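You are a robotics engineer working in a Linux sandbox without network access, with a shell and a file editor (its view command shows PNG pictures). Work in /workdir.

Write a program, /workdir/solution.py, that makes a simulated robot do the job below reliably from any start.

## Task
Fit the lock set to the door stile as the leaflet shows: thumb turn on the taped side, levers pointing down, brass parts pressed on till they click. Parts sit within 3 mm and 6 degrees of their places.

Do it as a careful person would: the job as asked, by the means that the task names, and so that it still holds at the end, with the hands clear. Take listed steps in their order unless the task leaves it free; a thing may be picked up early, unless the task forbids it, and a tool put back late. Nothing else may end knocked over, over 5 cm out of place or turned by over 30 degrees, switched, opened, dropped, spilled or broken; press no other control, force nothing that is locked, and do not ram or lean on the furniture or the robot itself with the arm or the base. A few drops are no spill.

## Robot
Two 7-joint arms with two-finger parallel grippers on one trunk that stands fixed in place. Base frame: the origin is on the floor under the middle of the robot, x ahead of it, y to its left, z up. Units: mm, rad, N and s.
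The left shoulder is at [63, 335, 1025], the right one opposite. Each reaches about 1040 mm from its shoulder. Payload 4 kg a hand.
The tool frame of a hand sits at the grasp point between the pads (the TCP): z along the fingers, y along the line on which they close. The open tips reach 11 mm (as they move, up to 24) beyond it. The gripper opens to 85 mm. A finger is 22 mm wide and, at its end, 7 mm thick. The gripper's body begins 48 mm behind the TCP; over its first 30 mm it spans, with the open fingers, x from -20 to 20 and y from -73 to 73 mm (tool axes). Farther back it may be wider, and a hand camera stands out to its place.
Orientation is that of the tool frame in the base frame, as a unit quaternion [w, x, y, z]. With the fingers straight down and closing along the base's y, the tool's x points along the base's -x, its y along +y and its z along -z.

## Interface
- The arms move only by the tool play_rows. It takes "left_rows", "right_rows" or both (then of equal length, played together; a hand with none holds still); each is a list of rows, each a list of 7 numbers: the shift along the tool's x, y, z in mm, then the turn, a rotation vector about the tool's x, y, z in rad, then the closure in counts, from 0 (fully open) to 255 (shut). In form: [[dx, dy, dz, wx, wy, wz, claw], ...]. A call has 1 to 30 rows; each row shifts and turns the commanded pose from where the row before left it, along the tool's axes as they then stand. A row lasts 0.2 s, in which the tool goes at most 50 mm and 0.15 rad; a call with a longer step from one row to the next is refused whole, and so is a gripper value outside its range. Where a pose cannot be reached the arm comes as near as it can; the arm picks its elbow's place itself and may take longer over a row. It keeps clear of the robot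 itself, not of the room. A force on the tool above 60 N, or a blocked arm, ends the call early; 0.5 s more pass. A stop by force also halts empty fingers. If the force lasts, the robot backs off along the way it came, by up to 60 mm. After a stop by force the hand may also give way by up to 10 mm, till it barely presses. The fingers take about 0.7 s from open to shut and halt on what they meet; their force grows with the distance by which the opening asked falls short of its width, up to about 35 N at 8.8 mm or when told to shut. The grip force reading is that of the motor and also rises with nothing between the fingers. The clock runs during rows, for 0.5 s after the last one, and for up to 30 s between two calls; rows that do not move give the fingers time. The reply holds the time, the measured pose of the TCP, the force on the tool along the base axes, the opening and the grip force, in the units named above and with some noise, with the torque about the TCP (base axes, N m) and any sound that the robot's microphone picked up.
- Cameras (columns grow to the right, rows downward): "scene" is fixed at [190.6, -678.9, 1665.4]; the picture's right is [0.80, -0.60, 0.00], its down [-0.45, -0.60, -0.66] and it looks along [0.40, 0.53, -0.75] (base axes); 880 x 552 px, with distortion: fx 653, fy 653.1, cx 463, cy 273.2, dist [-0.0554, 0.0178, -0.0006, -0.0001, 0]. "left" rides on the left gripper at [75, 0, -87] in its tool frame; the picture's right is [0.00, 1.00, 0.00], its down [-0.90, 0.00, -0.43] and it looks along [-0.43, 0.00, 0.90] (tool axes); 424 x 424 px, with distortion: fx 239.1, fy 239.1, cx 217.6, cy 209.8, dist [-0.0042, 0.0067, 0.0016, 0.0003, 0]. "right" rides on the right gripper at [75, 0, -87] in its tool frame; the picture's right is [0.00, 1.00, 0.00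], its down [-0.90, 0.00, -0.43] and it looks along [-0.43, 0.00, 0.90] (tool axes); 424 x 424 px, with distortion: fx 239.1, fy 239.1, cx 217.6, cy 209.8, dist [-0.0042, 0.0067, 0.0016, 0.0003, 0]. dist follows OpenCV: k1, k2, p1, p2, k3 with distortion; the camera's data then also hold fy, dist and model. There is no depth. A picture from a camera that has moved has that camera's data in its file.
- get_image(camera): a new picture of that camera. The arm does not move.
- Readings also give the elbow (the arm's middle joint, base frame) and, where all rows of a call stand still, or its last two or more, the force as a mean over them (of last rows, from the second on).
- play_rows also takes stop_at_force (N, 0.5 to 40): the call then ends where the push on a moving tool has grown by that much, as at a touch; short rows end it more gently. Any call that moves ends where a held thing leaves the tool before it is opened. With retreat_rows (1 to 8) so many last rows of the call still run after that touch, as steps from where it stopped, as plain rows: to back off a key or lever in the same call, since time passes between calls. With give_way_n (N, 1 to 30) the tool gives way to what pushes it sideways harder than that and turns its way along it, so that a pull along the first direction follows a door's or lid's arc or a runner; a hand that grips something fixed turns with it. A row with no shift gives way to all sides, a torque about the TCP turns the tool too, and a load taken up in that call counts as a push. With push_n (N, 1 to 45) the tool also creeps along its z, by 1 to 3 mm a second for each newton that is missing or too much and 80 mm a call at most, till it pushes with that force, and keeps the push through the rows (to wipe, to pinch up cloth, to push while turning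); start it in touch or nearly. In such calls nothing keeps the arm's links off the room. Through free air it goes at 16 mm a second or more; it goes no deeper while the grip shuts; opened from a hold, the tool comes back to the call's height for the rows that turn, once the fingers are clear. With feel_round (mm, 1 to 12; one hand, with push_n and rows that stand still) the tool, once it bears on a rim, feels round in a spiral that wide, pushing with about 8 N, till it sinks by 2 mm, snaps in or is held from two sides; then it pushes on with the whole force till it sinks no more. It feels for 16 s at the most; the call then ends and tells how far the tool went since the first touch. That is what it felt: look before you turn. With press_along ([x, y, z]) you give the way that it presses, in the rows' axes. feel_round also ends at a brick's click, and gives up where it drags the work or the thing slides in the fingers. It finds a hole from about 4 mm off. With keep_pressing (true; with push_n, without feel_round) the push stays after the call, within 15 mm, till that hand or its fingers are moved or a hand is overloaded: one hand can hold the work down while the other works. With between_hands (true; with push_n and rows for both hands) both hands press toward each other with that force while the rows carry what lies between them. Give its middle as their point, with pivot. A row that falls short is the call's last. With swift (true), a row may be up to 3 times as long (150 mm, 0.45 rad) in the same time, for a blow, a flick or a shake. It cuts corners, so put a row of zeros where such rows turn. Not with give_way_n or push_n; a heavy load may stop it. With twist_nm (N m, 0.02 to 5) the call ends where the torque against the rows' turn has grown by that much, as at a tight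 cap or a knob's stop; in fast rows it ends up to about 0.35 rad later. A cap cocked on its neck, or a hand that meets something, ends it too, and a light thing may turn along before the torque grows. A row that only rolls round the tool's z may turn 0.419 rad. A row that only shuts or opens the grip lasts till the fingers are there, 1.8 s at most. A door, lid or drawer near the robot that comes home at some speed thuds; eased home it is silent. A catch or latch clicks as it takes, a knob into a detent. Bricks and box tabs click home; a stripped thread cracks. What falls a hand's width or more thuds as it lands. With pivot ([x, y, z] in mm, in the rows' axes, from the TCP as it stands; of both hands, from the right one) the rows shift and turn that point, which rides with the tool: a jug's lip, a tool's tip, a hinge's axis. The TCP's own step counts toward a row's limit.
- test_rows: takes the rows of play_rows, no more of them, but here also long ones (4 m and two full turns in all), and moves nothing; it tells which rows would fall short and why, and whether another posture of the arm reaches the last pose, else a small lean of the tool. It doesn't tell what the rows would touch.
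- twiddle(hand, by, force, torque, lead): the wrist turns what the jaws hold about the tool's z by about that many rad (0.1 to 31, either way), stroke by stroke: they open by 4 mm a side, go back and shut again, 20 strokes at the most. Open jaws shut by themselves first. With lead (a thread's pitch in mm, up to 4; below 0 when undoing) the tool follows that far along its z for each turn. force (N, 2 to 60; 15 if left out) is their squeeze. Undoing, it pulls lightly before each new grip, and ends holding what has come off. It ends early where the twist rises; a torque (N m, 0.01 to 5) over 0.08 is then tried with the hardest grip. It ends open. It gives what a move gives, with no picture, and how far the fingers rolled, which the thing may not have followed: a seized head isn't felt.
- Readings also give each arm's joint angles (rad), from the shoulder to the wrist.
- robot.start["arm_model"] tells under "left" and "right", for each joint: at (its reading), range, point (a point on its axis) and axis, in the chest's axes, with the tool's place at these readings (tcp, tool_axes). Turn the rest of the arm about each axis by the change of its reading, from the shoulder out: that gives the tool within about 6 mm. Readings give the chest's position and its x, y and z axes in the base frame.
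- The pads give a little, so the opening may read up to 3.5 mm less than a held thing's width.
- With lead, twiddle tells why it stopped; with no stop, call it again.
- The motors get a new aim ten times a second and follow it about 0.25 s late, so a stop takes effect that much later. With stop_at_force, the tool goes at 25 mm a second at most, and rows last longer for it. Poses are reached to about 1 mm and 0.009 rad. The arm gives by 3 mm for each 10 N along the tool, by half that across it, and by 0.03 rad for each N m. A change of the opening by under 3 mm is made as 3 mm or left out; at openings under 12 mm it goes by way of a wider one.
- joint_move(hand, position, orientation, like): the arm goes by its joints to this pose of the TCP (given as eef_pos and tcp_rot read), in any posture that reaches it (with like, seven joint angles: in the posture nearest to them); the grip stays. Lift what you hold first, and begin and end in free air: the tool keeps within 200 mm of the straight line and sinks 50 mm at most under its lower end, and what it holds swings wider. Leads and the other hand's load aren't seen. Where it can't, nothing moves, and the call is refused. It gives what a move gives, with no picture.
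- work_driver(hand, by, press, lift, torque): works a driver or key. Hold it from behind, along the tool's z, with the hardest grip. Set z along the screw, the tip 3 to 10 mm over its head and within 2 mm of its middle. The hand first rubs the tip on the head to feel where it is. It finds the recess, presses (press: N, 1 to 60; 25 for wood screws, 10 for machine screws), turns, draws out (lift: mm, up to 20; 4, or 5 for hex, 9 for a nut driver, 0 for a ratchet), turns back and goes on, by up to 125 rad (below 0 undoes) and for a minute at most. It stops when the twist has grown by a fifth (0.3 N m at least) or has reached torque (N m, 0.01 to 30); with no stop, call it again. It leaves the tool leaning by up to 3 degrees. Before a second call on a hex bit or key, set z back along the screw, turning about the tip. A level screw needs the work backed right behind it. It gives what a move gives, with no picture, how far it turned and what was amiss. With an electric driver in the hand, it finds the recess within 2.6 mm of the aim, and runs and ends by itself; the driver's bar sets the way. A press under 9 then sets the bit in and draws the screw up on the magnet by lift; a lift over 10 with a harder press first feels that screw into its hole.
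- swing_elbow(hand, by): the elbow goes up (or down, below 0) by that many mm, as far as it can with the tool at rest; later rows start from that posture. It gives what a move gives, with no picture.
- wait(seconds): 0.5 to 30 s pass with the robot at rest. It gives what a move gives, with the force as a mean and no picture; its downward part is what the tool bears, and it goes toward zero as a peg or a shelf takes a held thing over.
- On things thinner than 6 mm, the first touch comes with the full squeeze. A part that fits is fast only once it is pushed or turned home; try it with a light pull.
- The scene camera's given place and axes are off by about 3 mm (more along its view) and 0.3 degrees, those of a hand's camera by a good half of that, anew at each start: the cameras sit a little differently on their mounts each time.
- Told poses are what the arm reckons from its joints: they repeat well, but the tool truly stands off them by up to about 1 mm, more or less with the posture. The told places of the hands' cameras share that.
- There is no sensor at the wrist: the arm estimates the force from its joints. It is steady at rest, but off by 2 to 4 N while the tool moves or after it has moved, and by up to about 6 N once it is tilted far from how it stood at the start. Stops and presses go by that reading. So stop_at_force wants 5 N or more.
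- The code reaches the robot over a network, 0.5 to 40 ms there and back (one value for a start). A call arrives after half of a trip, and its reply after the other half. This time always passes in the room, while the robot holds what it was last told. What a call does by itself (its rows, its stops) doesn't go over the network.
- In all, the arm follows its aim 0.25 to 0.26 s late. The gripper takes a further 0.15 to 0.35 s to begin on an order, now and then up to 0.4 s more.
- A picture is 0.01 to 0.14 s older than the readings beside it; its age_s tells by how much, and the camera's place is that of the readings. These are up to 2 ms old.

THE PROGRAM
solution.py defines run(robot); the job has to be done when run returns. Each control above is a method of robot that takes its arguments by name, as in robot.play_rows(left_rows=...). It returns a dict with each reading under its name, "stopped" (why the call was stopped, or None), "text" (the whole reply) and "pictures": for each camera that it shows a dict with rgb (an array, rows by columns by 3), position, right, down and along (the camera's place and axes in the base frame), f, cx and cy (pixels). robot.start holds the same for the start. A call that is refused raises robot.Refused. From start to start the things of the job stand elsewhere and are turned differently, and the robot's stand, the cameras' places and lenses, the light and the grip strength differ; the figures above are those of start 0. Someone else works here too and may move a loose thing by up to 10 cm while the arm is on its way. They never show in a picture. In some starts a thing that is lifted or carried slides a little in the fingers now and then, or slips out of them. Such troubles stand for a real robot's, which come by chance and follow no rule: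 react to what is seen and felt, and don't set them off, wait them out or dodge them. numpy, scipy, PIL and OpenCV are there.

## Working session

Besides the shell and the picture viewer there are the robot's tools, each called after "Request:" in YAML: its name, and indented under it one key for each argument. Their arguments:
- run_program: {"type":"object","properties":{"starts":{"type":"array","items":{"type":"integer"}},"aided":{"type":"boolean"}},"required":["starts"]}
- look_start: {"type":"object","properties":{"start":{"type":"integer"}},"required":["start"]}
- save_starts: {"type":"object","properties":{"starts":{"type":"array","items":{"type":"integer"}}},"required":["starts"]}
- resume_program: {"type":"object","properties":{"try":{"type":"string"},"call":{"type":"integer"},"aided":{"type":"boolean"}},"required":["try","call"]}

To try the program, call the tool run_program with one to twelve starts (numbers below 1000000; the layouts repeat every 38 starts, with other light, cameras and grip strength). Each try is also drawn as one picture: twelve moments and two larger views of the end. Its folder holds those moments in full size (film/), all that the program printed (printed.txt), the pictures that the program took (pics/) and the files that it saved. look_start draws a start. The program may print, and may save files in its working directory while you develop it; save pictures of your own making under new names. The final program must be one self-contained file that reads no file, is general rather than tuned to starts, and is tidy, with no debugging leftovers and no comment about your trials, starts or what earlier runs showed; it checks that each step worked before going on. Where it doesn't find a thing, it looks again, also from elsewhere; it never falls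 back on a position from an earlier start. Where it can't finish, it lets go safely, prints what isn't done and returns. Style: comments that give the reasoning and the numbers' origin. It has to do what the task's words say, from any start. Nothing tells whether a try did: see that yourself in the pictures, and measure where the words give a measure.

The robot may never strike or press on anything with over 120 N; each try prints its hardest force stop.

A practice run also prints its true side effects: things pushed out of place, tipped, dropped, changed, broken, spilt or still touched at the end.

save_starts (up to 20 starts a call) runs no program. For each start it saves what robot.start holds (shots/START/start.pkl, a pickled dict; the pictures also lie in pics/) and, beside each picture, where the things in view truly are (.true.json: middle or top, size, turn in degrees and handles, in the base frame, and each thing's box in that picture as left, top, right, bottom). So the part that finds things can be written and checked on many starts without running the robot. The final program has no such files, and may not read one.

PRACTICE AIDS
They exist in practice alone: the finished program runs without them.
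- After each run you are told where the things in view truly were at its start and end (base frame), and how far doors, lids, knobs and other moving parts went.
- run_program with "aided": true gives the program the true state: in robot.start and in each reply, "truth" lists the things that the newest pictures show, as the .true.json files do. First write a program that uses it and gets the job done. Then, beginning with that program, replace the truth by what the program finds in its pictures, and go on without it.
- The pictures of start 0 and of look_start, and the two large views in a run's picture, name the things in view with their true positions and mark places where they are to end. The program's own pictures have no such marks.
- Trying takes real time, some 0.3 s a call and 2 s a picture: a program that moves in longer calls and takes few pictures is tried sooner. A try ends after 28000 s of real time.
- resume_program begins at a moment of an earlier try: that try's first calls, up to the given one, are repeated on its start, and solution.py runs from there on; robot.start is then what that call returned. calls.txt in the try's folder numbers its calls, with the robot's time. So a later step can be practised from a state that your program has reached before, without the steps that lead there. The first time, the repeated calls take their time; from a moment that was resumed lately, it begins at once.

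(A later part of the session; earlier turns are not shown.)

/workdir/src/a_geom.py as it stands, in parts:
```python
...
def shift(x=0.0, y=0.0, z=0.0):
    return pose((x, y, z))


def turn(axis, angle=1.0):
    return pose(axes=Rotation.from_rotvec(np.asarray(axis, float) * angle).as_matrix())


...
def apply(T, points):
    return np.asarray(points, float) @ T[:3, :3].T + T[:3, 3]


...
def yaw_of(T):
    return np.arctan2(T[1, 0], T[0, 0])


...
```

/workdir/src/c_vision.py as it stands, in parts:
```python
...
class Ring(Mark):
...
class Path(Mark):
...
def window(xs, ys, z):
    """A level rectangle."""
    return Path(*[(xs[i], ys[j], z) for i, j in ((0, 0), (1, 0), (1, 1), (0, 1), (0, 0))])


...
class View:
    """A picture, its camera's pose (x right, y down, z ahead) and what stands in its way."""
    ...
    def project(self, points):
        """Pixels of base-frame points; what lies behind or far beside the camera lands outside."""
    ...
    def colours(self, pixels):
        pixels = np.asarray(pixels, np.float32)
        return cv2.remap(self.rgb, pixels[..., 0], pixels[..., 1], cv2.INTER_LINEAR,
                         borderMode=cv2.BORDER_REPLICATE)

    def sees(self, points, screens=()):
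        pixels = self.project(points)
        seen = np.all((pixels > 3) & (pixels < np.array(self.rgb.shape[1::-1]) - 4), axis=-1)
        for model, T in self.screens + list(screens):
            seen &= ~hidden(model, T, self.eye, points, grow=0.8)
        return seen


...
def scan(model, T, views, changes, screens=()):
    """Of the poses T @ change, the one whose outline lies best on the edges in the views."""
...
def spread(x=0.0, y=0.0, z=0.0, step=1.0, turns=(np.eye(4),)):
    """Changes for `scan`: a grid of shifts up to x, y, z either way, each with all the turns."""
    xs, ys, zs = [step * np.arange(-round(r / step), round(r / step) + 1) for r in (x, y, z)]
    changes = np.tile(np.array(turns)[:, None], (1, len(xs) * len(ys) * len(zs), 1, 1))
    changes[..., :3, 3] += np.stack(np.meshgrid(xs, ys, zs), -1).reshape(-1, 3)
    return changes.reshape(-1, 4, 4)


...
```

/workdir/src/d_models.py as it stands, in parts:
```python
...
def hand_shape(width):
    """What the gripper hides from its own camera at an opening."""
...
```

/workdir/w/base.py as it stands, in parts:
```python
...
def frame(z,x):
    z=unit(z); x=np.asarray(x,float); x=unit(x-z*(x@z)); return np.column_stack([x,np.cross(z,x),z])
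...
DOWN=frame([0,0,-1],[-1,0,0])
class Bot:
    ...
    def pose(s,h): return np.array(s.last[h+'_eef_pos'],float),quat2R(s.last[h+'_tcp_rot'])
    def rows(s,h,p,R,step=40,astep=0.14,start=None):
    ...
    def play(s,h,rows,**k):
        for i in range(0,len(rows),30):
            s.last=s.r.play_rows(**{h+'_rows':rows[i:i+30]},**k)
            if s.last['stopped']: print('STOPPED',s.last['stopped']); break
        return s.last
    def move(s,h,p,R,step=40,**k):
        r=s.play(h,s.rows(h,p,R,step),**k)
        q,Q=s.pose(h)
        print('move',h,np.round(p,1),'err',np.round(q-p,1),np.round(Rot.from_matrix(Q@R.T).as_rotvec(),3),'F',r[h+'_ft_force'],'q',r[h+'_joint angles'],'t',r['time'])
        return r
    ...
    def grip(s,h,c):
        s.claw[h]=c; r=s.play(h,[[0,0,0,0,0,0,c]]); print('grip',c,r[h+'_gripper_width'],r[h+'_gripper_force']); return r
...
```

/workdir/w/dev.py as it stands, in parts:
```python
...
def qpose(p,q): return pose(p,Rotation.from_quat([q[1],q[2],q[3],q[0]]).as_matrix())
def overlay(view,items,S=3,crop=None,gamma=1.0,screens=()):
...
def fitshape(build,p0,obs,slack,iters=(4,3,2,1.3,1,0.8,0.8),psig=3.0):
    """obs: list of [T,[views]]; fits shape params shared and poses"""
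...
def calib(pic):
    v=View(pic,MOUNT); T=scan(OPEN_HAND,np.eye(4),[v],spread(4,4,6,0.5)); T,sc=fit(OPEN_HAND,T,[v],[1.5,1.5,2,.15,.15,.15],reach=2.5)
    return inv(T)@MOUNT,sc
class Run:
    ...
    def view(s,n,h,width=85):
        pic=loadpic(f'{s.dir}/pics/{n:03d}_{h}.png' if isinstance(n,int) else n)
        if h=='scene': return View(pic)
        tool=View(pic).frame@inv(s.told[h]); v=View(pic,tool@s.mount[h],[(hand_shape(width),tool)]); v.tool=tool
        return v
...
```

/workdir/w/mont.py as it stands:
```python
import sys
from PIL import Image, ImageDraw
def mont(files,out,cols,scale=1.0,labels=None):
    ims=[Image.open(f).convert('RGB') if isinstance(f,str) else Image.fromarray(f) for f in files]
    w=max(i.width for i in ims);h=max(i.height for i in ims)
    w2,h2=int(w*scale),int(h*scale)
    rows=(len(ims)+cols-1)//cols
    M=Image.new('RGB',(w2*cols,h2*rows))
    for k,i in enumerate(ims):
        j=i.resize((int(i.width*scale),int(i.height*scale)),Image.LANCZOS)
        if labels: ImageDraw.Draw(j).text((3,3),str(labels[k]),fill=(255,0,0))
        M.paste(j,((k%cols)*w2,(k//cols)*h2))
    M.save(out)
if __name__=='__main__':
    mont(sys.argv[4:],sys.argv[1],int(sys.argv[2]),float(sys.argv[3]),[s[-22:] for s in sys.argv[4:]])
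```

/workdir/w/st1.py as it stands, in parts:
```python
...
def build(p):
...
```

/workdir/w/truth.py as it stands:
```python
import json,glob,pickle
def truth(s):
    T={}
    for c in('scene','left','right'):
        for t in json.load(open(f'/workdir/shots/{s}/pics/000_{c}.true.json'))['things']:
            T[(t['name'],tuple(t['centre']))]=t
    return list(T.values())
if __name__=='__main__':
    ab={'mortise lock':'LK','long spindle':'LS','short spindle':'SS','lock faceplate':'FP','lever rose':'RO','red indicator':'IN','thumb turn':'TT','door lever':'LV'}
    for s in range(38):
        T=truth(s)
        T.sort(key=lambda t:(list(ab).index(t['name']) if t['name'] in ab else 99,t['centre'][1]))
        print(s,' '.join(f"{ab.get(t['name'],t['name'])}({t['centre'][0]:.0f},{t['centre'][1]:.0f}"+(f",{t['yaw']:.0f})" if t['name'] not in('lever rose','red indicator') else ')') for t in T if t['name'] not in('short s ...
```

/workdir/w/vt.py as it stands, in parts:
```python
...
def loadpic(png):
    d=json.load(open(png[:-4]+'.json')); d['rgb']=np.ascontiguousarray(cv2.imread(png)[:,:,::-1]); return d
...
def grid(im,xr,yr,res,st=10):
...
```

View /workdir/w/m.png

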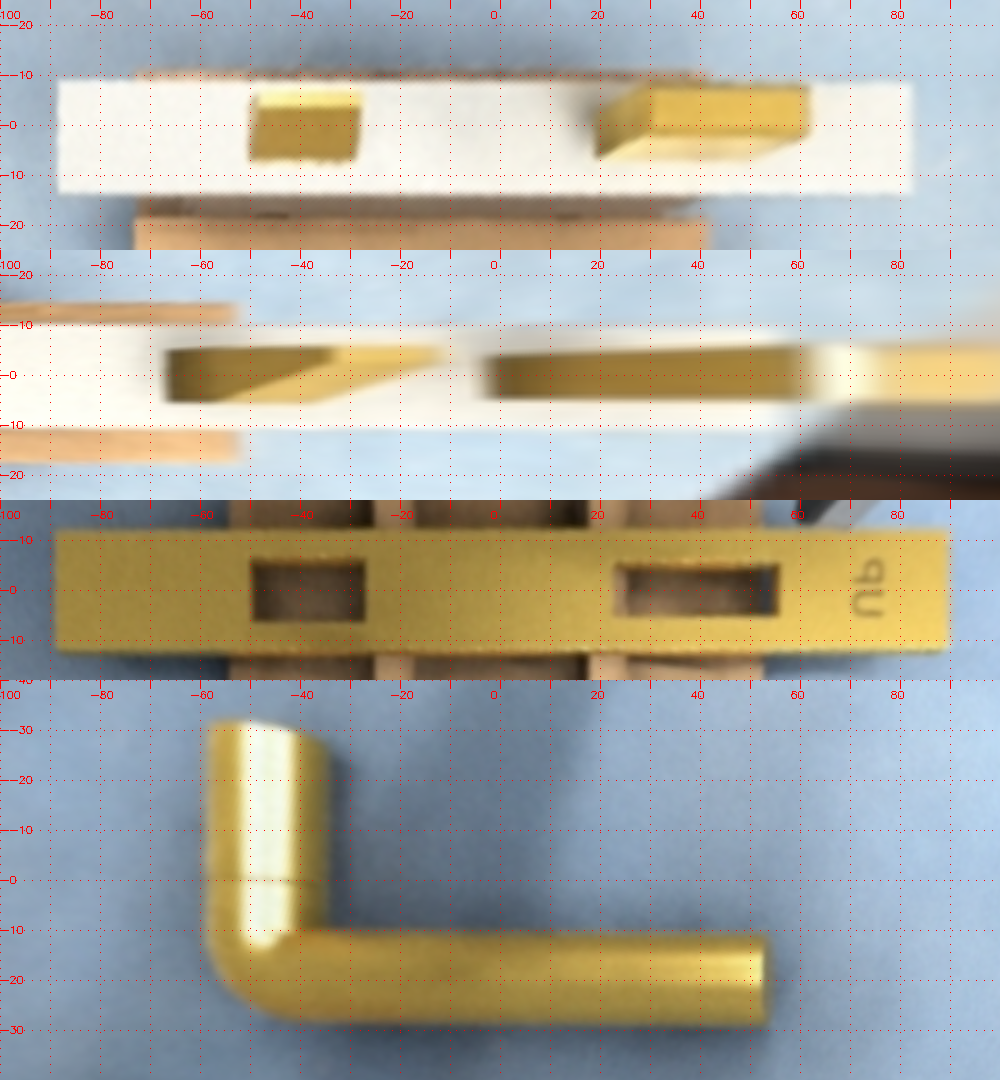

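```bash
cd /workdir; cat > w/st2.py <<'E'
from dev import *
r4=Run('004'); r5=Run('005'); r6=Run('006')
def go(name,names,build,p0,T,V,slack=(2,2,.01,.01,.01,3),iters=(3,2,1.3,0.8),k=0):
    obs=[[T,V]]; p,sd=fitshape(build,p0,obs,slack,iters=iters); T=obs[0][0]
    print(name,T[:3,3],round(yaw_of(T)/DEG,2),dict(zip(names.split(','),np.round(p,2).tolist())))
    ims.append(overlay(V[k],[(build(p),T)],3,8))
ims=[]
def lock(p):
    L,W,a0,a1,aw,ah,b0,b1,bw,bh,cl,cw=p
    return [Box((-L,L),(-W,W),(-3,0)),window((a0,a1),(-aw,aw),0),Path((a0,-aw,0),(a0,-aw,ah),(a1,-aw,ah),(a1,-aw,0)),Box((b0,b1),(-bw,bw),(0,bh)),Box((-cl,cl),(-cw,cw),(-50,-3))]
V=[r4.view(32,'left'),r5.view(47,'left'),r4.view(0,'left')]
go('lock','L,W,a0,a1,aw,ah,b0,b1,bw,bh,cl,cw',lock,[90,12,-50,-28,6,13,23,55,4.5,20,61,7],shift(538,296,830)@turn(Z,36*DEG),V,(2,2,2,.01,.01,3))
def plate(p):
    L,W,a0,a1,aw,b0,b1,bw=p
    return [Box((-L,L),(-W,W),(-3,0)),window((a0,a1),(-aw,aw),0),window((b0,b1),(-bw,bw),0)]
V=[r4.view(18,'right'),r4.view(16,'right')]
go('plate','L,W,a0,a1,aw,b0,b1,bw',plate,[90,12,-50.5,-27.5,6.5,22.5,55.5,5],shift(694,-467,763)@turn(Z,81*DEG),V)
go('long','L,W',lambda p:[Box((-p[0],p[0]),(-p[1],p[1]),(-p[1],p[1]))],[54,4],shift(635,-457,764)@turn(Z,81*DEG),V)
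go('short','L,W',lambda p:[Box((-p[0],p[0]),(-p[1],p[1]),(-p[1],p[1]))],[38,3],shift(576,-448,763)@turn(Z,81*DEG),V[1:])
V=[r4.view(20,'right'),r4.view(16,'right'),r4.view(23,'right'),r4.view(25,'right')]
go('rose','R,H,r',lambda p:[Rod((0,0,0),(0,0,p[1]),p[0]),Ring((0,0,p[1]),Z,p[2])],[25,10,6.5],shift(693,-304,740),V)
V=[r4.view(35,'left'),r4.view(37,'left'),r6.view(46,'left',45)]
go('ind','R,H,r,h,rr',lambda p:[Rod((0,0,0),(0,0,p[1]),p[0]),Rod((0,0,p[1]),(0,0,p[3]),p[2]),Ring((0,0,p[3]),Z,p[4])],[20,10,12,21,9],shift(774,208,740),V)
V=[r4.view(25,'right'),r4.view(29,'right'),r5.view(27,'right'),r5.view(23,'right'),r4.view(23,'right')]
go('thumb','R,H,r,h,bl,bw,bh',lambda p:[Rod((0,0,0),(0,0,p[1]),p[0]),Rod((0,0,p[1]),(0,0,p[3]),p[2]),Box((-p[4],p[4]),(-p[5],p[5]),(p[3],p[6]))],[20,10,8,17,15,3,37],shift(490,-188,740)@turn(Z,99*DEG),V,(2,2,.01,.01,.01,5))
V=[r4.view(23,'right'),r4.view(16,'right'),r4.view(20,'right'),r4.view(25,'right')]
# lever: origin socket mouth, z along neck (outwards), x along the handle
T=shift(542,-317,749.5)@turn(Z,162*DEG)@aim((-45.5,-29,0),Y,X)
go('lever','r,n,L,r2',lambda p:[Rod((0,0,0),(0,0,38),p[0],rims=(0,)),Rod((12,0,p[1]),(p[2],0,p[1]),p[3],rims=(1,)),Rod((0,0,p[1]),(12,0,p[1]),8,drawn=False),Rod((0,0,38),(0,0,p[1]),8,drawn=False)],[9.5,48.5,100,9.5],T,V,(2,.01,2,.01,3,.01))
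mont(ims,'/workdir/w/m.png',4,0.6)
mont([overlay(r4.view(25,'right'),[],5)[850:1250,900:1300],overlay(r5.view(27,'right'),[],7)[530:930,700:1100],overlay(r4.view(20,'right'),[],6)[80:480,560:960],overlay(r6.view(57,'right'),[],4)[520:920,680:1080]],'/workdir/w/m2.png',4)
E
cd w; time python3 st2.py
```

```text
lock [537.85 296.03 829.21] 36.17 {'L': 89.39, 'W': 11.72, 'a0': -49.48, 'a1': -26.31, 'aw': 6.02, 'ah': 16.72, 'b0': 22.7, 'b1': 54.78, 'bw': 4.95, 'bh': 19.53, 'cl': 58.89, 'cw': 8.49}
plate [ 694.05 -466.77  763.  ] 81.01 {'L': 89.39, 'W': 12.01, 'a0': -50.02, 'a1': -27.23, 'aw': 6.32, 'b0': 22.39, 'b1': 55.49, 'bw': 5.12}
long [ 635.25 -457.22  764.  ] 80.97 {'L': 52.41, 'W': 4.05}
short [ 575.74 -448.04  763.  ] 80.9 {'L': 36.55, 'W': 3.14}
rose [ 693.22 -304.27  740.  ] -0.0 {'R': 25.8, 'H': 8.18, 'r': 6.25}
ind [772.86 207.56 740.  ] 0.0 {'R': 20.64, 'H': 8.24, 'r': 11.29, 'h': 21.47, 'rr': 9.38}
thumb [ 490.04 -188.55  740.  ] 99.42 {'R': 20.24, 'H': 8.16, 'r': 8.03, 'h': 17.77, 'bl': 14.79, 'bw': 2.91, 'bh': 37.02}
lever [ 594.33 -304.11  749.5 ] 162.36 {'r': 9.26, 'n': 47.72, 'L': 99.92, 'r2': 9.24}
real	0m3.232s
user	0m3.060s
sys	0m0.404s
```

View /workdir/w/m2.png

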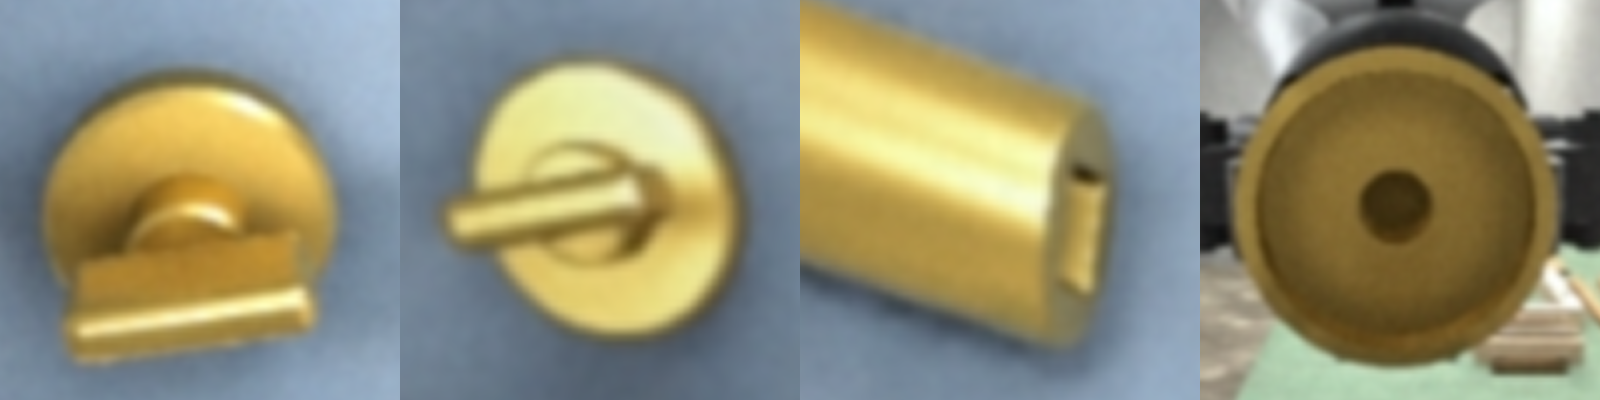

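```bash
cd /workdir; cat > w/e1.py <<'E'
def run(robot):
    b=Bot(robot); np.set_printoptions(precision=2,suppress=True)
    h='right'
    def rep(tag,p,R):
        q,Q=b.pose(h); print(tag,R.T@(q-p),Rot.from_matrix(R.T@Q).as_rotvec()*1000,b.last[h+'_ft_force'],b.last['time'],b.last['stopped'])
    for p,R in (([560,-300,950],DOWN),([630,-220,863],frame([0,1,0],[0,0,1]))):
        if R is not DOWN: b.move(h,[600,-250,930],frame([0,1,-1],[-1,0,1]))
        b.play(h,b.rows(h,p,R)); p=np.array(p,float); rep('arrive',p,R)
        b.play(h,[[0]*7]); rep('zero',p,R)
        b.play(h,[[0]*7]*4); rep('zero4',p,R)
        for i in range(4):
            b.play(h,b.rows(h,p,R)); rep('corr',p,R)
        for i in range(6):
            b.play(h,[[0,0.3,0,0,0,0,0]]); rep('y+.3',p,R)
        for i in range(6):
            b.play(h,[[0,-0.3,0,0,0,0,0]]); rep('y-.3',p,R)
        for i in range(4):
            b.play(h,[[0,0,4,0,0,0,0]]*2); rep('z+8',p,R)
        b.play(h,[[0,0,-8,0,0,0,0]]*4); rep('back',p,R)
        b.play(h,[[0,0,4,0,0,0,0]]*8,stop_at_force=6); rep('guard32',p,R)
        b.play(h,[[0,0,-8,0,0,0,0]]*4); rep('back',p,R)
    print(b.last['text'])
    r=robot.test_rows(right_rows=[[0,0,-900,0,0,0,0]]); print(r)
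    r=robot.test_rows(right_rows=[[0,0,-20,0,0,0,0]]); print(r)
    b.move(h,[600,-250,930],frame([0,1,-1],[-1,0,1]))
    p=np.array([520,-100,1000.]); b.move(h,p,DOWN)
    p=np.array([480,-100,800.]); b.move(h,[480,-100,1000],DOWN); b.grip(h,255); b.move(h,p,DOWN)
    b.play(h,[[0,0,2,0,0,0,255]]*25,stop_at_force=6); rep('table',p,DOWN); print(b.last['text'][:200])
    b.play(h,[[0,0,0,0,0,0,255]]*3); rep('zero',p,DOWN)
    for i in range(5): b.play(h,[[0,0,1,0,0,0,255]]); rep('z+1',p,DOWN)
    for i in range(7): b.play(h,[[0,0,-1,0,0,0,255]]); rep('z-1',p,DOWN)
E
cat w/base.py w/e1.py > solution.py
cat > w/stiles.py <<'E'
from dev import *
L,W,H,rl,rw,rd=130,22,180,90.6,12.5,6
ST=[Box((-L,L),(-W,W),(-H,-rd),drawn=False),window((-L,L),(-W,W),0),window((-rl,rl),(-rw,rw),0),window((-62.4,62.4),(-7.8,7.8),-rd),window((-124,-98),(-22,-4),0)]
for s in(-1,1): ST+=[Box((-L,L),(s*W,s*rw),(-rd-1,0),drawn=False),Box((s*L,s*rl),(-W,W),(-rd-1,0),drawn=False)]+[Path((e*L,s*W,0),(e*L,s*W,-H)) for e in(-1,1)]
out={}
for s in range(38):
    d=pickle.load(open(f'/workdir/shots/{s}/start.pkl','rb')); V=[View(d['pictures']['scene'])]
    for h in('left','right'):
        tool=qpose(d[h+'_eef_pos'],d[h+'_tcp_rot']); m,_=calib(d['pictures'][h]); V.append(View(d['pictures'][h],tool@m,[(hand_shape(85),tool)]))
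    xs=np.arange(200,1100,2.); ys=np.arange(-500,500,2.); P=np.stack([*np.meshgrid(xs,ys),np.full((len(ys),len(xs)),920.)],-1)
    c=[]
    for v in V:
        im=v.colours(v.project(P)); ok=v.sees(P); g=np.log(im[...,0]+20)
        def box(a,w,h): return cv2.blur(a,(w,h))
        rim=np.minimum(np.roll(box(g,100,3),8,0),np.roll(box(g,100,3),-8,0)); sc=np.clip(rim-box(g,50,4),0,1)*(box(ok.astype(np.float32),100,20)>0.5)*(box((im[...,0]-im[...,2])/(im[...,0]+20),100,20)>0.03)
        for k in range(2):
            i,j=np.unravel_index(sc.argmax(),sc.shape); sc[max(i-15,0):i+15,max(j-40,0):j+40]=0
            T=scan(ST,shift(xs[j],ys[i],920),[v],spread(24,6,0,2,[turn(Z,a*DEG) for a in(-3,-1.5,0,1.5,3)])); T,q=fit(ST,T,V,[3,3,.5,.1,.1,3],reach=4); c.append((q,T))
    q,T=max(c,key=lambda a:a[0]); out[s]=T; print(s,T[:3,3],round(yaw_of(T)/DEG,1),round(q,2),end=' | ' if s%2==0 else '\n')
pickle.dump(out,open('/workdir/w/stiles.pkl','wb'))
E
cd w; time python3 stiles.py
```

```text
0 [666.31 -96.34 921.76] 0.2 0.52 | 1 [670.43  49.56 919.03] 0.5 0.42
2 [617.37 -48.88 920.16] 0.3 0.45 | 3 [ 519.36 -300.83  918.49] 0.3 0.65
4 [621.73 -48.7  919.52] 0.3 0.62 | 5 [619.07   0.39 920.3 ] 0.0 0.7
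6 [ 672.36 -100.2   918.8 ] 0.2 0.51 | 7 [618.46   0.73 919.22] 0.2 0.59
8 [667.74  51.6  916.02] -0.1 0.65 | 9 [519.15 -98.27 921.25] -0.3 0.58
10 [569.02  -0.49 917.68] 0.1 0.6 | 11 [570.95  51.3  917.67] 0.1 0.59
12 [621.91   3.66 919.84] 0.1 0.46 | 13 [ 668.61 -102.87  919.03] -1.2 0.43
14 [570.11 -49.27 919.74] 0.1 0.64 | 15 [570.19  99.96 920.44] 0.1 0.47
16 [570.42  50.1  918.77] 0.0 0.53 | 17 [ 519.52 -100.24  919.07] 0.0 0.62
18 [569.29 -99.86 919.26] -0.1 0.66 | 19 [519.81  49.21 918.4 ] 0.0 0.5
20 [568.98 -49.87 918.89] -0.1 0.7 | 21 [569.98 -49.74 919.36] -0.0 0.51
22 [670.1  -50.65 918.83] 0.2 0.63 | 23 [575.56 -98.35 921.64] -0.0 0.53
24 [619.64 -50.25 918.58] -0.0 0.5 | 25 [519.4  -48.98 920.06] 0.2 0.61
26 [620.36 -47.26 919.68] 1.6 0.41 | 27 [568.92   0.09 920.69] 0.0 0.58
28 [619.34 -99.6  920.14] 0.1 0.5 | 29 [570.07  50.71 918.93] 0.5 0.48
30 [570.18 -49.45 918.87] 0.1 0.58 | 31 [567.99 100.02 921.46] 0.1 0.57
32 [609.95  41.94 920.59] -0.4 0.44 | 33 [619.48 -99.82 919.91] -0.3 0.66
34 [568.76  -0.58 919.28] -0.3 0.48 | 35 [620.23 -97.49 919.81] 1.1 0.37
36 [620.77 101.05 919.66] 0.2 0.47 | 37 [ 619.65 -100.05  919.29] 0.0 0.48
real	0m51.653s
user	0m49.782s
sys	0m2.296s
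```

Request:
run_program:
  starts: [0]

```text
start 0: the program ran to its end; ended at 77 s after 74 calls; force stops 0; side effects: none; picture: runs/007_start0/film.png
truly, at the start (base frame, mm): mortise lock middle [538.0, 296.0, 799.0], turned -54.0 degrees; long spindle middle [635.0, -457.0, 764.0], turned -99.0 degrees; short spindle middle [576.0, -448.0, 763.0], turned -99.0 degrees; lock faceplate middle [694.0, -467.0, 761.0], turned -9.0 degrees; lever rose middle [681.0, -224.0, 745.0], turned -168.0 degrees; lever rose middle [693.0, -304.0, 745.0], turned -77.0 degrees; red indicator middle [774.0, 208.0, 750.0], turned -22.0 degrees; thumb turn middle [490.0, -188.0, 758.0], turned 99.0 degrees; door lever middle [712.0, 39.0, 749.0], turned 145.0 degrees; door lever middle [542.0, -317.0, 749.0], turned 162.0 degrees
truly, at the end (base frame, mm): mortise lock middle [538.0, 296.0, 799.0], turned -54.0 degrees; long spindle middle [635.0, -457.0, 764.0], turned -99.0 degrees; short spindle middle [576.0, -448.0, 763.0], turned -99.0 degrees; lock faceplate middle [694.0, -467.0, 761.0], turned -9.0 degrees; lever rose middle [681.0, -224.0, 745.0], turned -168.0 degrees; lever rose middle [693.0, -304.0, 745.0], turned -77.0 degrees; red indicator middle [774.0, 208.0, 750.0], turned -22.0 degrees; thumb turn middle [490.0, -188.0, 758.0], turned 99.0 degrees; door lever middle [712.0, 39.0, 749.0], turned 145.0 degrees; door lever middle [542.0, -317.0, 749.0], turned 162.0 degrees; parts rest middle [640.0, -458.0, 750.0], turned -99.0 degrees; lock holder middle [538.0, 296.0, 760.0], turned -54.0 degrees
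0, 0.0], [0.0, 0.0, 1.0]]
{'stopped': None, 'text': 'right hand would fall short: row 1 (row 1: joint 6 at its end (1 is at the shoulder); short by 675.0 mm and 0.0 rad; no clear posture reaches the last pose from here)', 'right hand would fall short': 'row 1 (row 1: joint 6 at its end (1 is at the shoulder); short by 675.0 mm and 0.0 rad; no clear posture reaches the last pose from here)', 'pictures': {}}
{'stopped': None, 'text': 'every row is in reach', 'every row is in reach': '', 'pictures': {}}
move right [ 600 -250  930] err [-0.3 -0.4 -0.3] [ 0.   -0.    0.01] F [-1.3, 3.5, 0.6] q [-0.536, 0.855, -0.529, 1.367, -0.426, 1.161, 2.88] t 54.4
move right [ 520. -100. 1000.] err [ 1.   0.9 -0.1] [-0.01  0.   -0.01] F [0.7, 1.5, 0.5] q [0.25, 0.562, -0.375, 1.285, 0.206, 1.337, 2.513] t 57.3
move right [ 480 -100 1000] err [0.5 0.6 0.5] [ 0. -0.  0.] F [-0.8, 0.4, 0.0] q [0.246, 0.475, -0.4, 1.428, 0.188, 1.274, 2.484] t 59.0
grip 255 0.0 28.1
move right [ 480. -100.  800.] err [-1.2  0.  -0.4] [ 0. -0.  0.] F [-0.1, 0.9, 0.5] q [0.305, 0.73, -0.302, 1.717, 0.3, 0.74, 2.384] t 62.6
STOPPED stopped in row 21 (right hand): the force on the tool changed by as much as was asked; the commanded pose now lies on the row's line, as far along as the tool got
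table [ 0.3  0.6 36.2] [ 0. -2. -2.] [0.0, 1.6, 1.2] 67.4 stopped in row 21 (right hand): the force on the tool changed by as much as was asked; the commanded pose now lies on the row's line, as far along as the tool got
time: 67.4
left_eef_pos: [347.2, 144.7, 1196.8]
left_tcp_rot: [0.0, -0.001, 1.0, 0.0]
left_ft_force: [0.1, 0.1, -0.6]
left_wrist_torque: [0.03, -0.06, -0.15]
left_gripper_width: 85.2
left_gripper_forc
zero [ 0.3  0.6 36.2] [-2. -2. -2.] [-0.1, 1.7, 0.7] 68.5 None
z+1 [ 0.2  0.6 36.2] [-2. -2. -2.] [-0.5, 1.4, 2.9] 69.3 None
z+1 [ 0.2  0.6 36.2] [ 0. -2. -2.] [-1.2, 1.0, 5.3] 70.0 None
z+1 [ 0.2  0.6 36.2] [ 0. -2. -2.] [-1.6, 0.6, 7.3] 70.8 None
z+1 [ 0.2  0.6 36.2] [ 0. -2. -2.] [-2.0, 0.3, 9.2] 71.5 None
z+1 [ 0.2  0.6 36.2] [ 0. -2. -2.] [-2.4, 0.0, 11.2] 72.2 None
z-1 [ 0.2  0.6 36.2] [ 0. -2. -2.] [-1.9, 0.4, 9.3] 73.0 None
z-1 [ 0.2  0.6 36.2] [ 0. -2. -2.] [-1.5, 0.7, 7.4] 73.7 None
z-1 [ 0.2  0.6 36.2] [ 0. -2. -2.] [-0.9, 1.1, 5.2] 74.5 None
z-1 [ 0.2  0.6 36.2] [ 0. -2. -2.] [-0.3, 1.4, 3.3] 75.2 None
z-1 [ 0.2  0.6 36.2] [ 0. -2. -2.] [0.1, 1.7, 1.2] 75.9 None
z-1 [ 0.3  0.4 35.1] [-2. -2. -2.] [0.6, 1.4, 0.0] 76.7 None
z-1 [ 0.3  0.4 33.9] [-2. -2. -2.] [-0.1, 0.9, -0.6] 77.4 None
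```

```bash
cd /workdir; grep -v "^left_\|^chest" runs/007_start0/printed.txt | head -52 | cut -c1-100 | sed 's/ None//'
```

```text
arrive [-0.7 -0.1  0.5] [0. 0. 0.] [0.7, 0.7, -0.3] 2.5
zero [-0.2  0.3  0.1] [0. 0. 0.] [0.5, 0.6, -0.1] 3.2
zero4 [-0.2  0.3  0.2] [0. 0. 0.] [0.5, 0.6, 0.0] 4.6
corr [-0.2  0.3  0.2] [0. 0. 0.] [0.5, 0.5, 0.0] 5.3
corr [ 0.4 -0.5 -1.1] [0. 0. 0.] [-0.8, 0.1, -0.4] 6.1
corr [-0.4  0.5  0.4] [0. 0. 0.] [0.1, 1.2, -0.2] 6.8
corr [ 0.  -0.6  0.2] [0. 0. 0.] [0.5, 1.1, -0.1] 7.5
y+.3 [-0.1 -0.5  0.1] [0. 0. 0.] [0.5, 1.1, 0.0] 8.3
y+.3 [-0.1 -0.5  0.2] [0. 0. 0.] [0.5, 1.1, -0.1] 9.0
y+.3 [-0.5  0.6  0.5] [0. 0. 0.] [0.4, 1.5, -0.1] 9.8
y+.3 [-0.5  0.4  0.5] [0. 0. 0.] [0.4, 1.5, 0.0] 10.5
y+.3 [0.3 1.1 0.4] [0. 0. 0.] [0.3, 1.1, -0.2] 11.2
y+.3 [0.3 0.9 0.4] [0. 0. 0.] [0.1, 1.0, -0.3] 12.0
y-.3 [0.3 0.9 0.5] [0. 0. 0.] [0.2, 1.1, -0.3] 12.7
y-.3 [0.3 0.9 0.5] [0. 0. 0.] [0.2, 1.0, -0.3] 13.4
y-.3 [-0.7  0.2  0.4] [0. 0. 0.] [-0.3, 1.6, 0.0] 14.2
y-.3 [-0.6  0.3  0.5] [0. 0. 0.] [-0.2, 1.6, -0.1] 14.9
y-.3 [ 0.1 -0.5  0.4] [0. 0. 0.] [-0.9, 0.7, 0.8] 15.7
y-.3 [ 0.1 -0.4  0.4] [0. 0. 0.] [-1.0, 0.7, 0.7] 16.4
z+8 [ 0.1 -0.5  8.3] [0. 0. 0.] [-0.3, 0.9, 0.3] 17.3
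z+8 [-0.2 -0.3 15.7] [0. 0. 0.] [0.1, 1.6, 1.4] 18.3
z+8 [ 0.  -0.4 24.2] [0. 0. 0.] [1.1, 0.9, 1.3] 19.2
z+8 [ 0.1 -0.3 32.2] [0. 0. 0.] [-0.3, 1.3, 0.2] 20.1
back [-0.7 -0.4 -0.2] [ 0. -2.  0.] [-0.5, 0.9, -0.1] 21.5
guard32 [-0.3 -0.5 32.3] [0. 0. 0.] [0.1, 1.0, 0.8] 23.6
back [ 0.  -0.3 -0.2] [ 0. -2.  0.] [0.6, 0.8, -0.6] 24.9
move right [ 600 -250  930] err [ 0.7 -0.2  0.3] [-0.  0.  0.] F [-2.5, 3.5, 0.3] q [-0.529, 0.852, 
arrive [-1.1 -0.7 -0.4] [0. 2. 2.] [-3.9, 5.9, 0.1] 29.4
zero [-1.2 -0.9 -0.4] [1. 1. 1.] [-3.4, 5.8, -0.3] 30.2
zero4 [-1.2 -0.9 -0.4] [0. 0. 0.] [-3.6, 5.8, -0.3] 31.5
corr [-0.1 -0.2  0.8] [0. 0. 0.] [-2.3, 6.2, -0.1] 32.2
corr [ 0.1  0.3 -0.3] [0. 0. 0.] [-4.2, 7.0, 0.0] 33.1
corr [ 0.3  0.3 -0.7] [0. 0. 0.] [-3.7, 7.3, 0.1] 33.9
corr [0.4 0.1 0.6] [0. 0. 0.] [-3.7, 7.0, 0.3] 34.6
y+.3 [0.4 0.2 0.4] [0. 0. 0.] [-3.8, 7.0, 0.2] 35.4
y+.3 [0.4 0.1 0.5] [0. 0. 0.] [-3.7, 6.9, 0.3] 36.1
y+.3 [0.6 0.7 0. ] [0. 0. 0.] [-4.1, 7.0, 0.4] 36.8
y+.3 [0.2 1.6 0.7] [0. 0. 0.] [-3.8, 6.9, 0.5] 37.6
y+.3 [0.1 1.5 1. ] [0. 0. 0.] [-3.7, 6.8, 0.4] 38.3
y+.3 [0.2 1.5 1. ] [0. 0. 0.] [-3.7, 6.9, 0.3] 39.0
y-.3 [0.2 1.5 1. ] [0. 0. 0.] [-3.8, 7.0, 0.4] 39.8
y-.3 [0.2 1.5 0.9] [0. 0. 0.] [-3.6, 6.9, 0.3] 40.5
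y-.3 [0.2 1.5 0.9] [0. 0. 0.] [-3.7, 7.0, 0.3] 41.2
y-.3 [0.2 0.1 0.5] [0. 0. 0.] [-3.6, 6.0, 0.5] 42.0
y-.3 [0.3 0.2 0.6] [0. 0. 0.] [-3.7, 6.0, 0.4] 42.7
y-.3 [0.2 0.1 0.6] [0. 0. 0.] [-3.6, 6.0, 0.5] 43.5
z+8 [-0.1 -0.3  9.1] [0. 0. 0.] [-3.6, 7.0, 0.9] 44.4
z+8 [-0.1 -0.1 16.8] [0. 0. 0.] [-3.7, 6.3, 0.4] 45.3
z+8 [ 0.  -0.1 24.4] [0. 0. 0.] [-4.6, 6.0, 0.0] 46.3
z+8 [ 0.3  0.5 32.8] [2. 0. 2.] [-3.3, 6.0, -0.2] 47.2
back [-0.3 -0.1  0.6] [0. 0. 0.] [-3.2, 7.7, 0.3] 48.5
guard32 [-0.2  0.  32.7] [0. 0. 0.] [-2.7, 6.1, -0.3] 50.7
```

```bash
cd /workdir; cat > w/rel.py <<'E'
from dev import *
from truth import truth
S={s:np.round((T[:2,3]-[20,0])/50)*50+[20,0] for s,T in pickle.load(open('/workdir/w/stiles.pkl','rb')).items()}
pickle.dump(S,open('/workdir/w/stilexy.pkl','wb'))
if __name__=='__main__':
  D={}
  for s in range(38):
    for t in truth(s): D.setdefault(t['name'],[]).append([*(np.array(t['centre'][:2])-S[s]),*t['centre'][:2]])
  for k,v in D.items(): v=np.array(v); print(k,v.min(0),v.max(0),'min|y|',np.abs(v[:,1]).min())
  ims=[]
  for s in (5,7):
    v=View(loadpic(f'/workdir/shots/{s}/pics/000_scene.png'))
    T=pose([*S[s],740],np.array([[0,-1,0],[-1,0,0],[0,0,-1.]]).T); xr=(-800,900); yr=(-600,700); res=2.5
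    xs=np.arange(*xr,res); ys=np.arange(*yr,res); P=apply(T,np.stack([*np.meshgrid(xs,ys),np.zeros((len(ys),len(xs)))],-1))
    ims.append(grid(v.colours(v.project(P)).astype(np.uint8),xr,yr,res,100))
  mont(ims,'/workdir/w/m.png',2)
E
cd w; python3 rel.py
```

```text
mortise lock [-138.  258.  454.  121.] [133. 434. 760. 516.] min|y| 258.0
long spindle [-141. -418.  390. -702.] [  49. -315.  709. -239.] min|y| 315.0
short spindle [-200. -438.  331. -738.] [  -6. -311.  652. -255.] min|y| 311.0
lock faceplate [ -82. -439.  450. -666.] [ 105. -316.  767. -222.] min|y| 316.0
lever rose [-219. -335.  330. -443.] [229. 471. 899. 421.] min|y| 3.0
red indicator [-217.  -13.  359. -228.] [198. 437. 818. 409.] min|y| 13.0
thumb turn [-214. -455.  347. -645.] [186.  72. 806. 122.] min|y| 6.0
door lever [-162. -255.  365. -511.] [ 50. 261. 712. 304.] min|y| 85.0
lock holder [-138.  297.  454.  121.] [133. 421. 683. 516.] min|y| 297.0
parts rest [ -16. -343.  554. -443.] [ -16. -343.  554. -443.] min|y| 343.0
```

View /workdir/w/m.png

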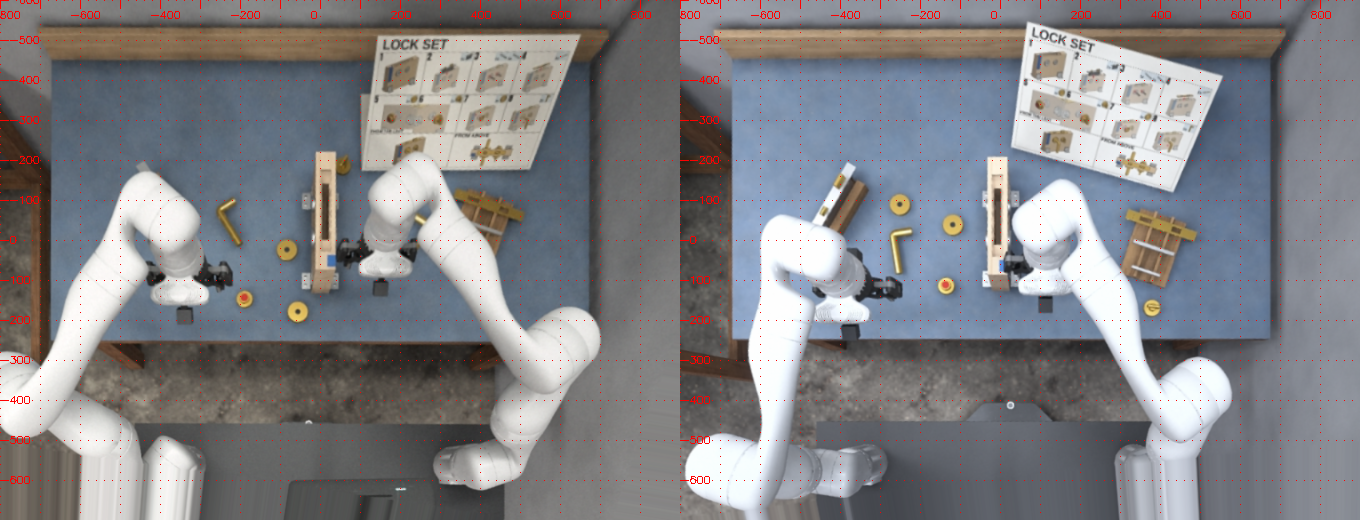

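```bash
cd /workdir; cat > w/wall.py <<'E'
from dev import *
S=pickle.load(open('/workdir/w/stilexy.pkl','rb'))
ims=[]
for s in (5,10,15):
    v=View(loadpic(f'/workdir/shots/{s}/pics/000_scene.png'))
    T=pose([*S[s],0],np.array([[0,-1,0],[-1,0,0],[0,0,-1.]]).T); xr=(300,1000); yr=(-100,700); res=2
    xs=np.arange(*xr,res); ys=np.arange(*yr,res); P=apply(T,np.stack([*np.meshgrid(xs,ys),np.zeros((len(ys),len(xs)))],-1))
    ims.append(grid(v.colours(v.project(P)).astype(np.uint8),xr,yr,res,50))
mont(ims,'/workdir/w/m.png',3)
E
cd w; python3 wall.py
```

```text
(no output)
```

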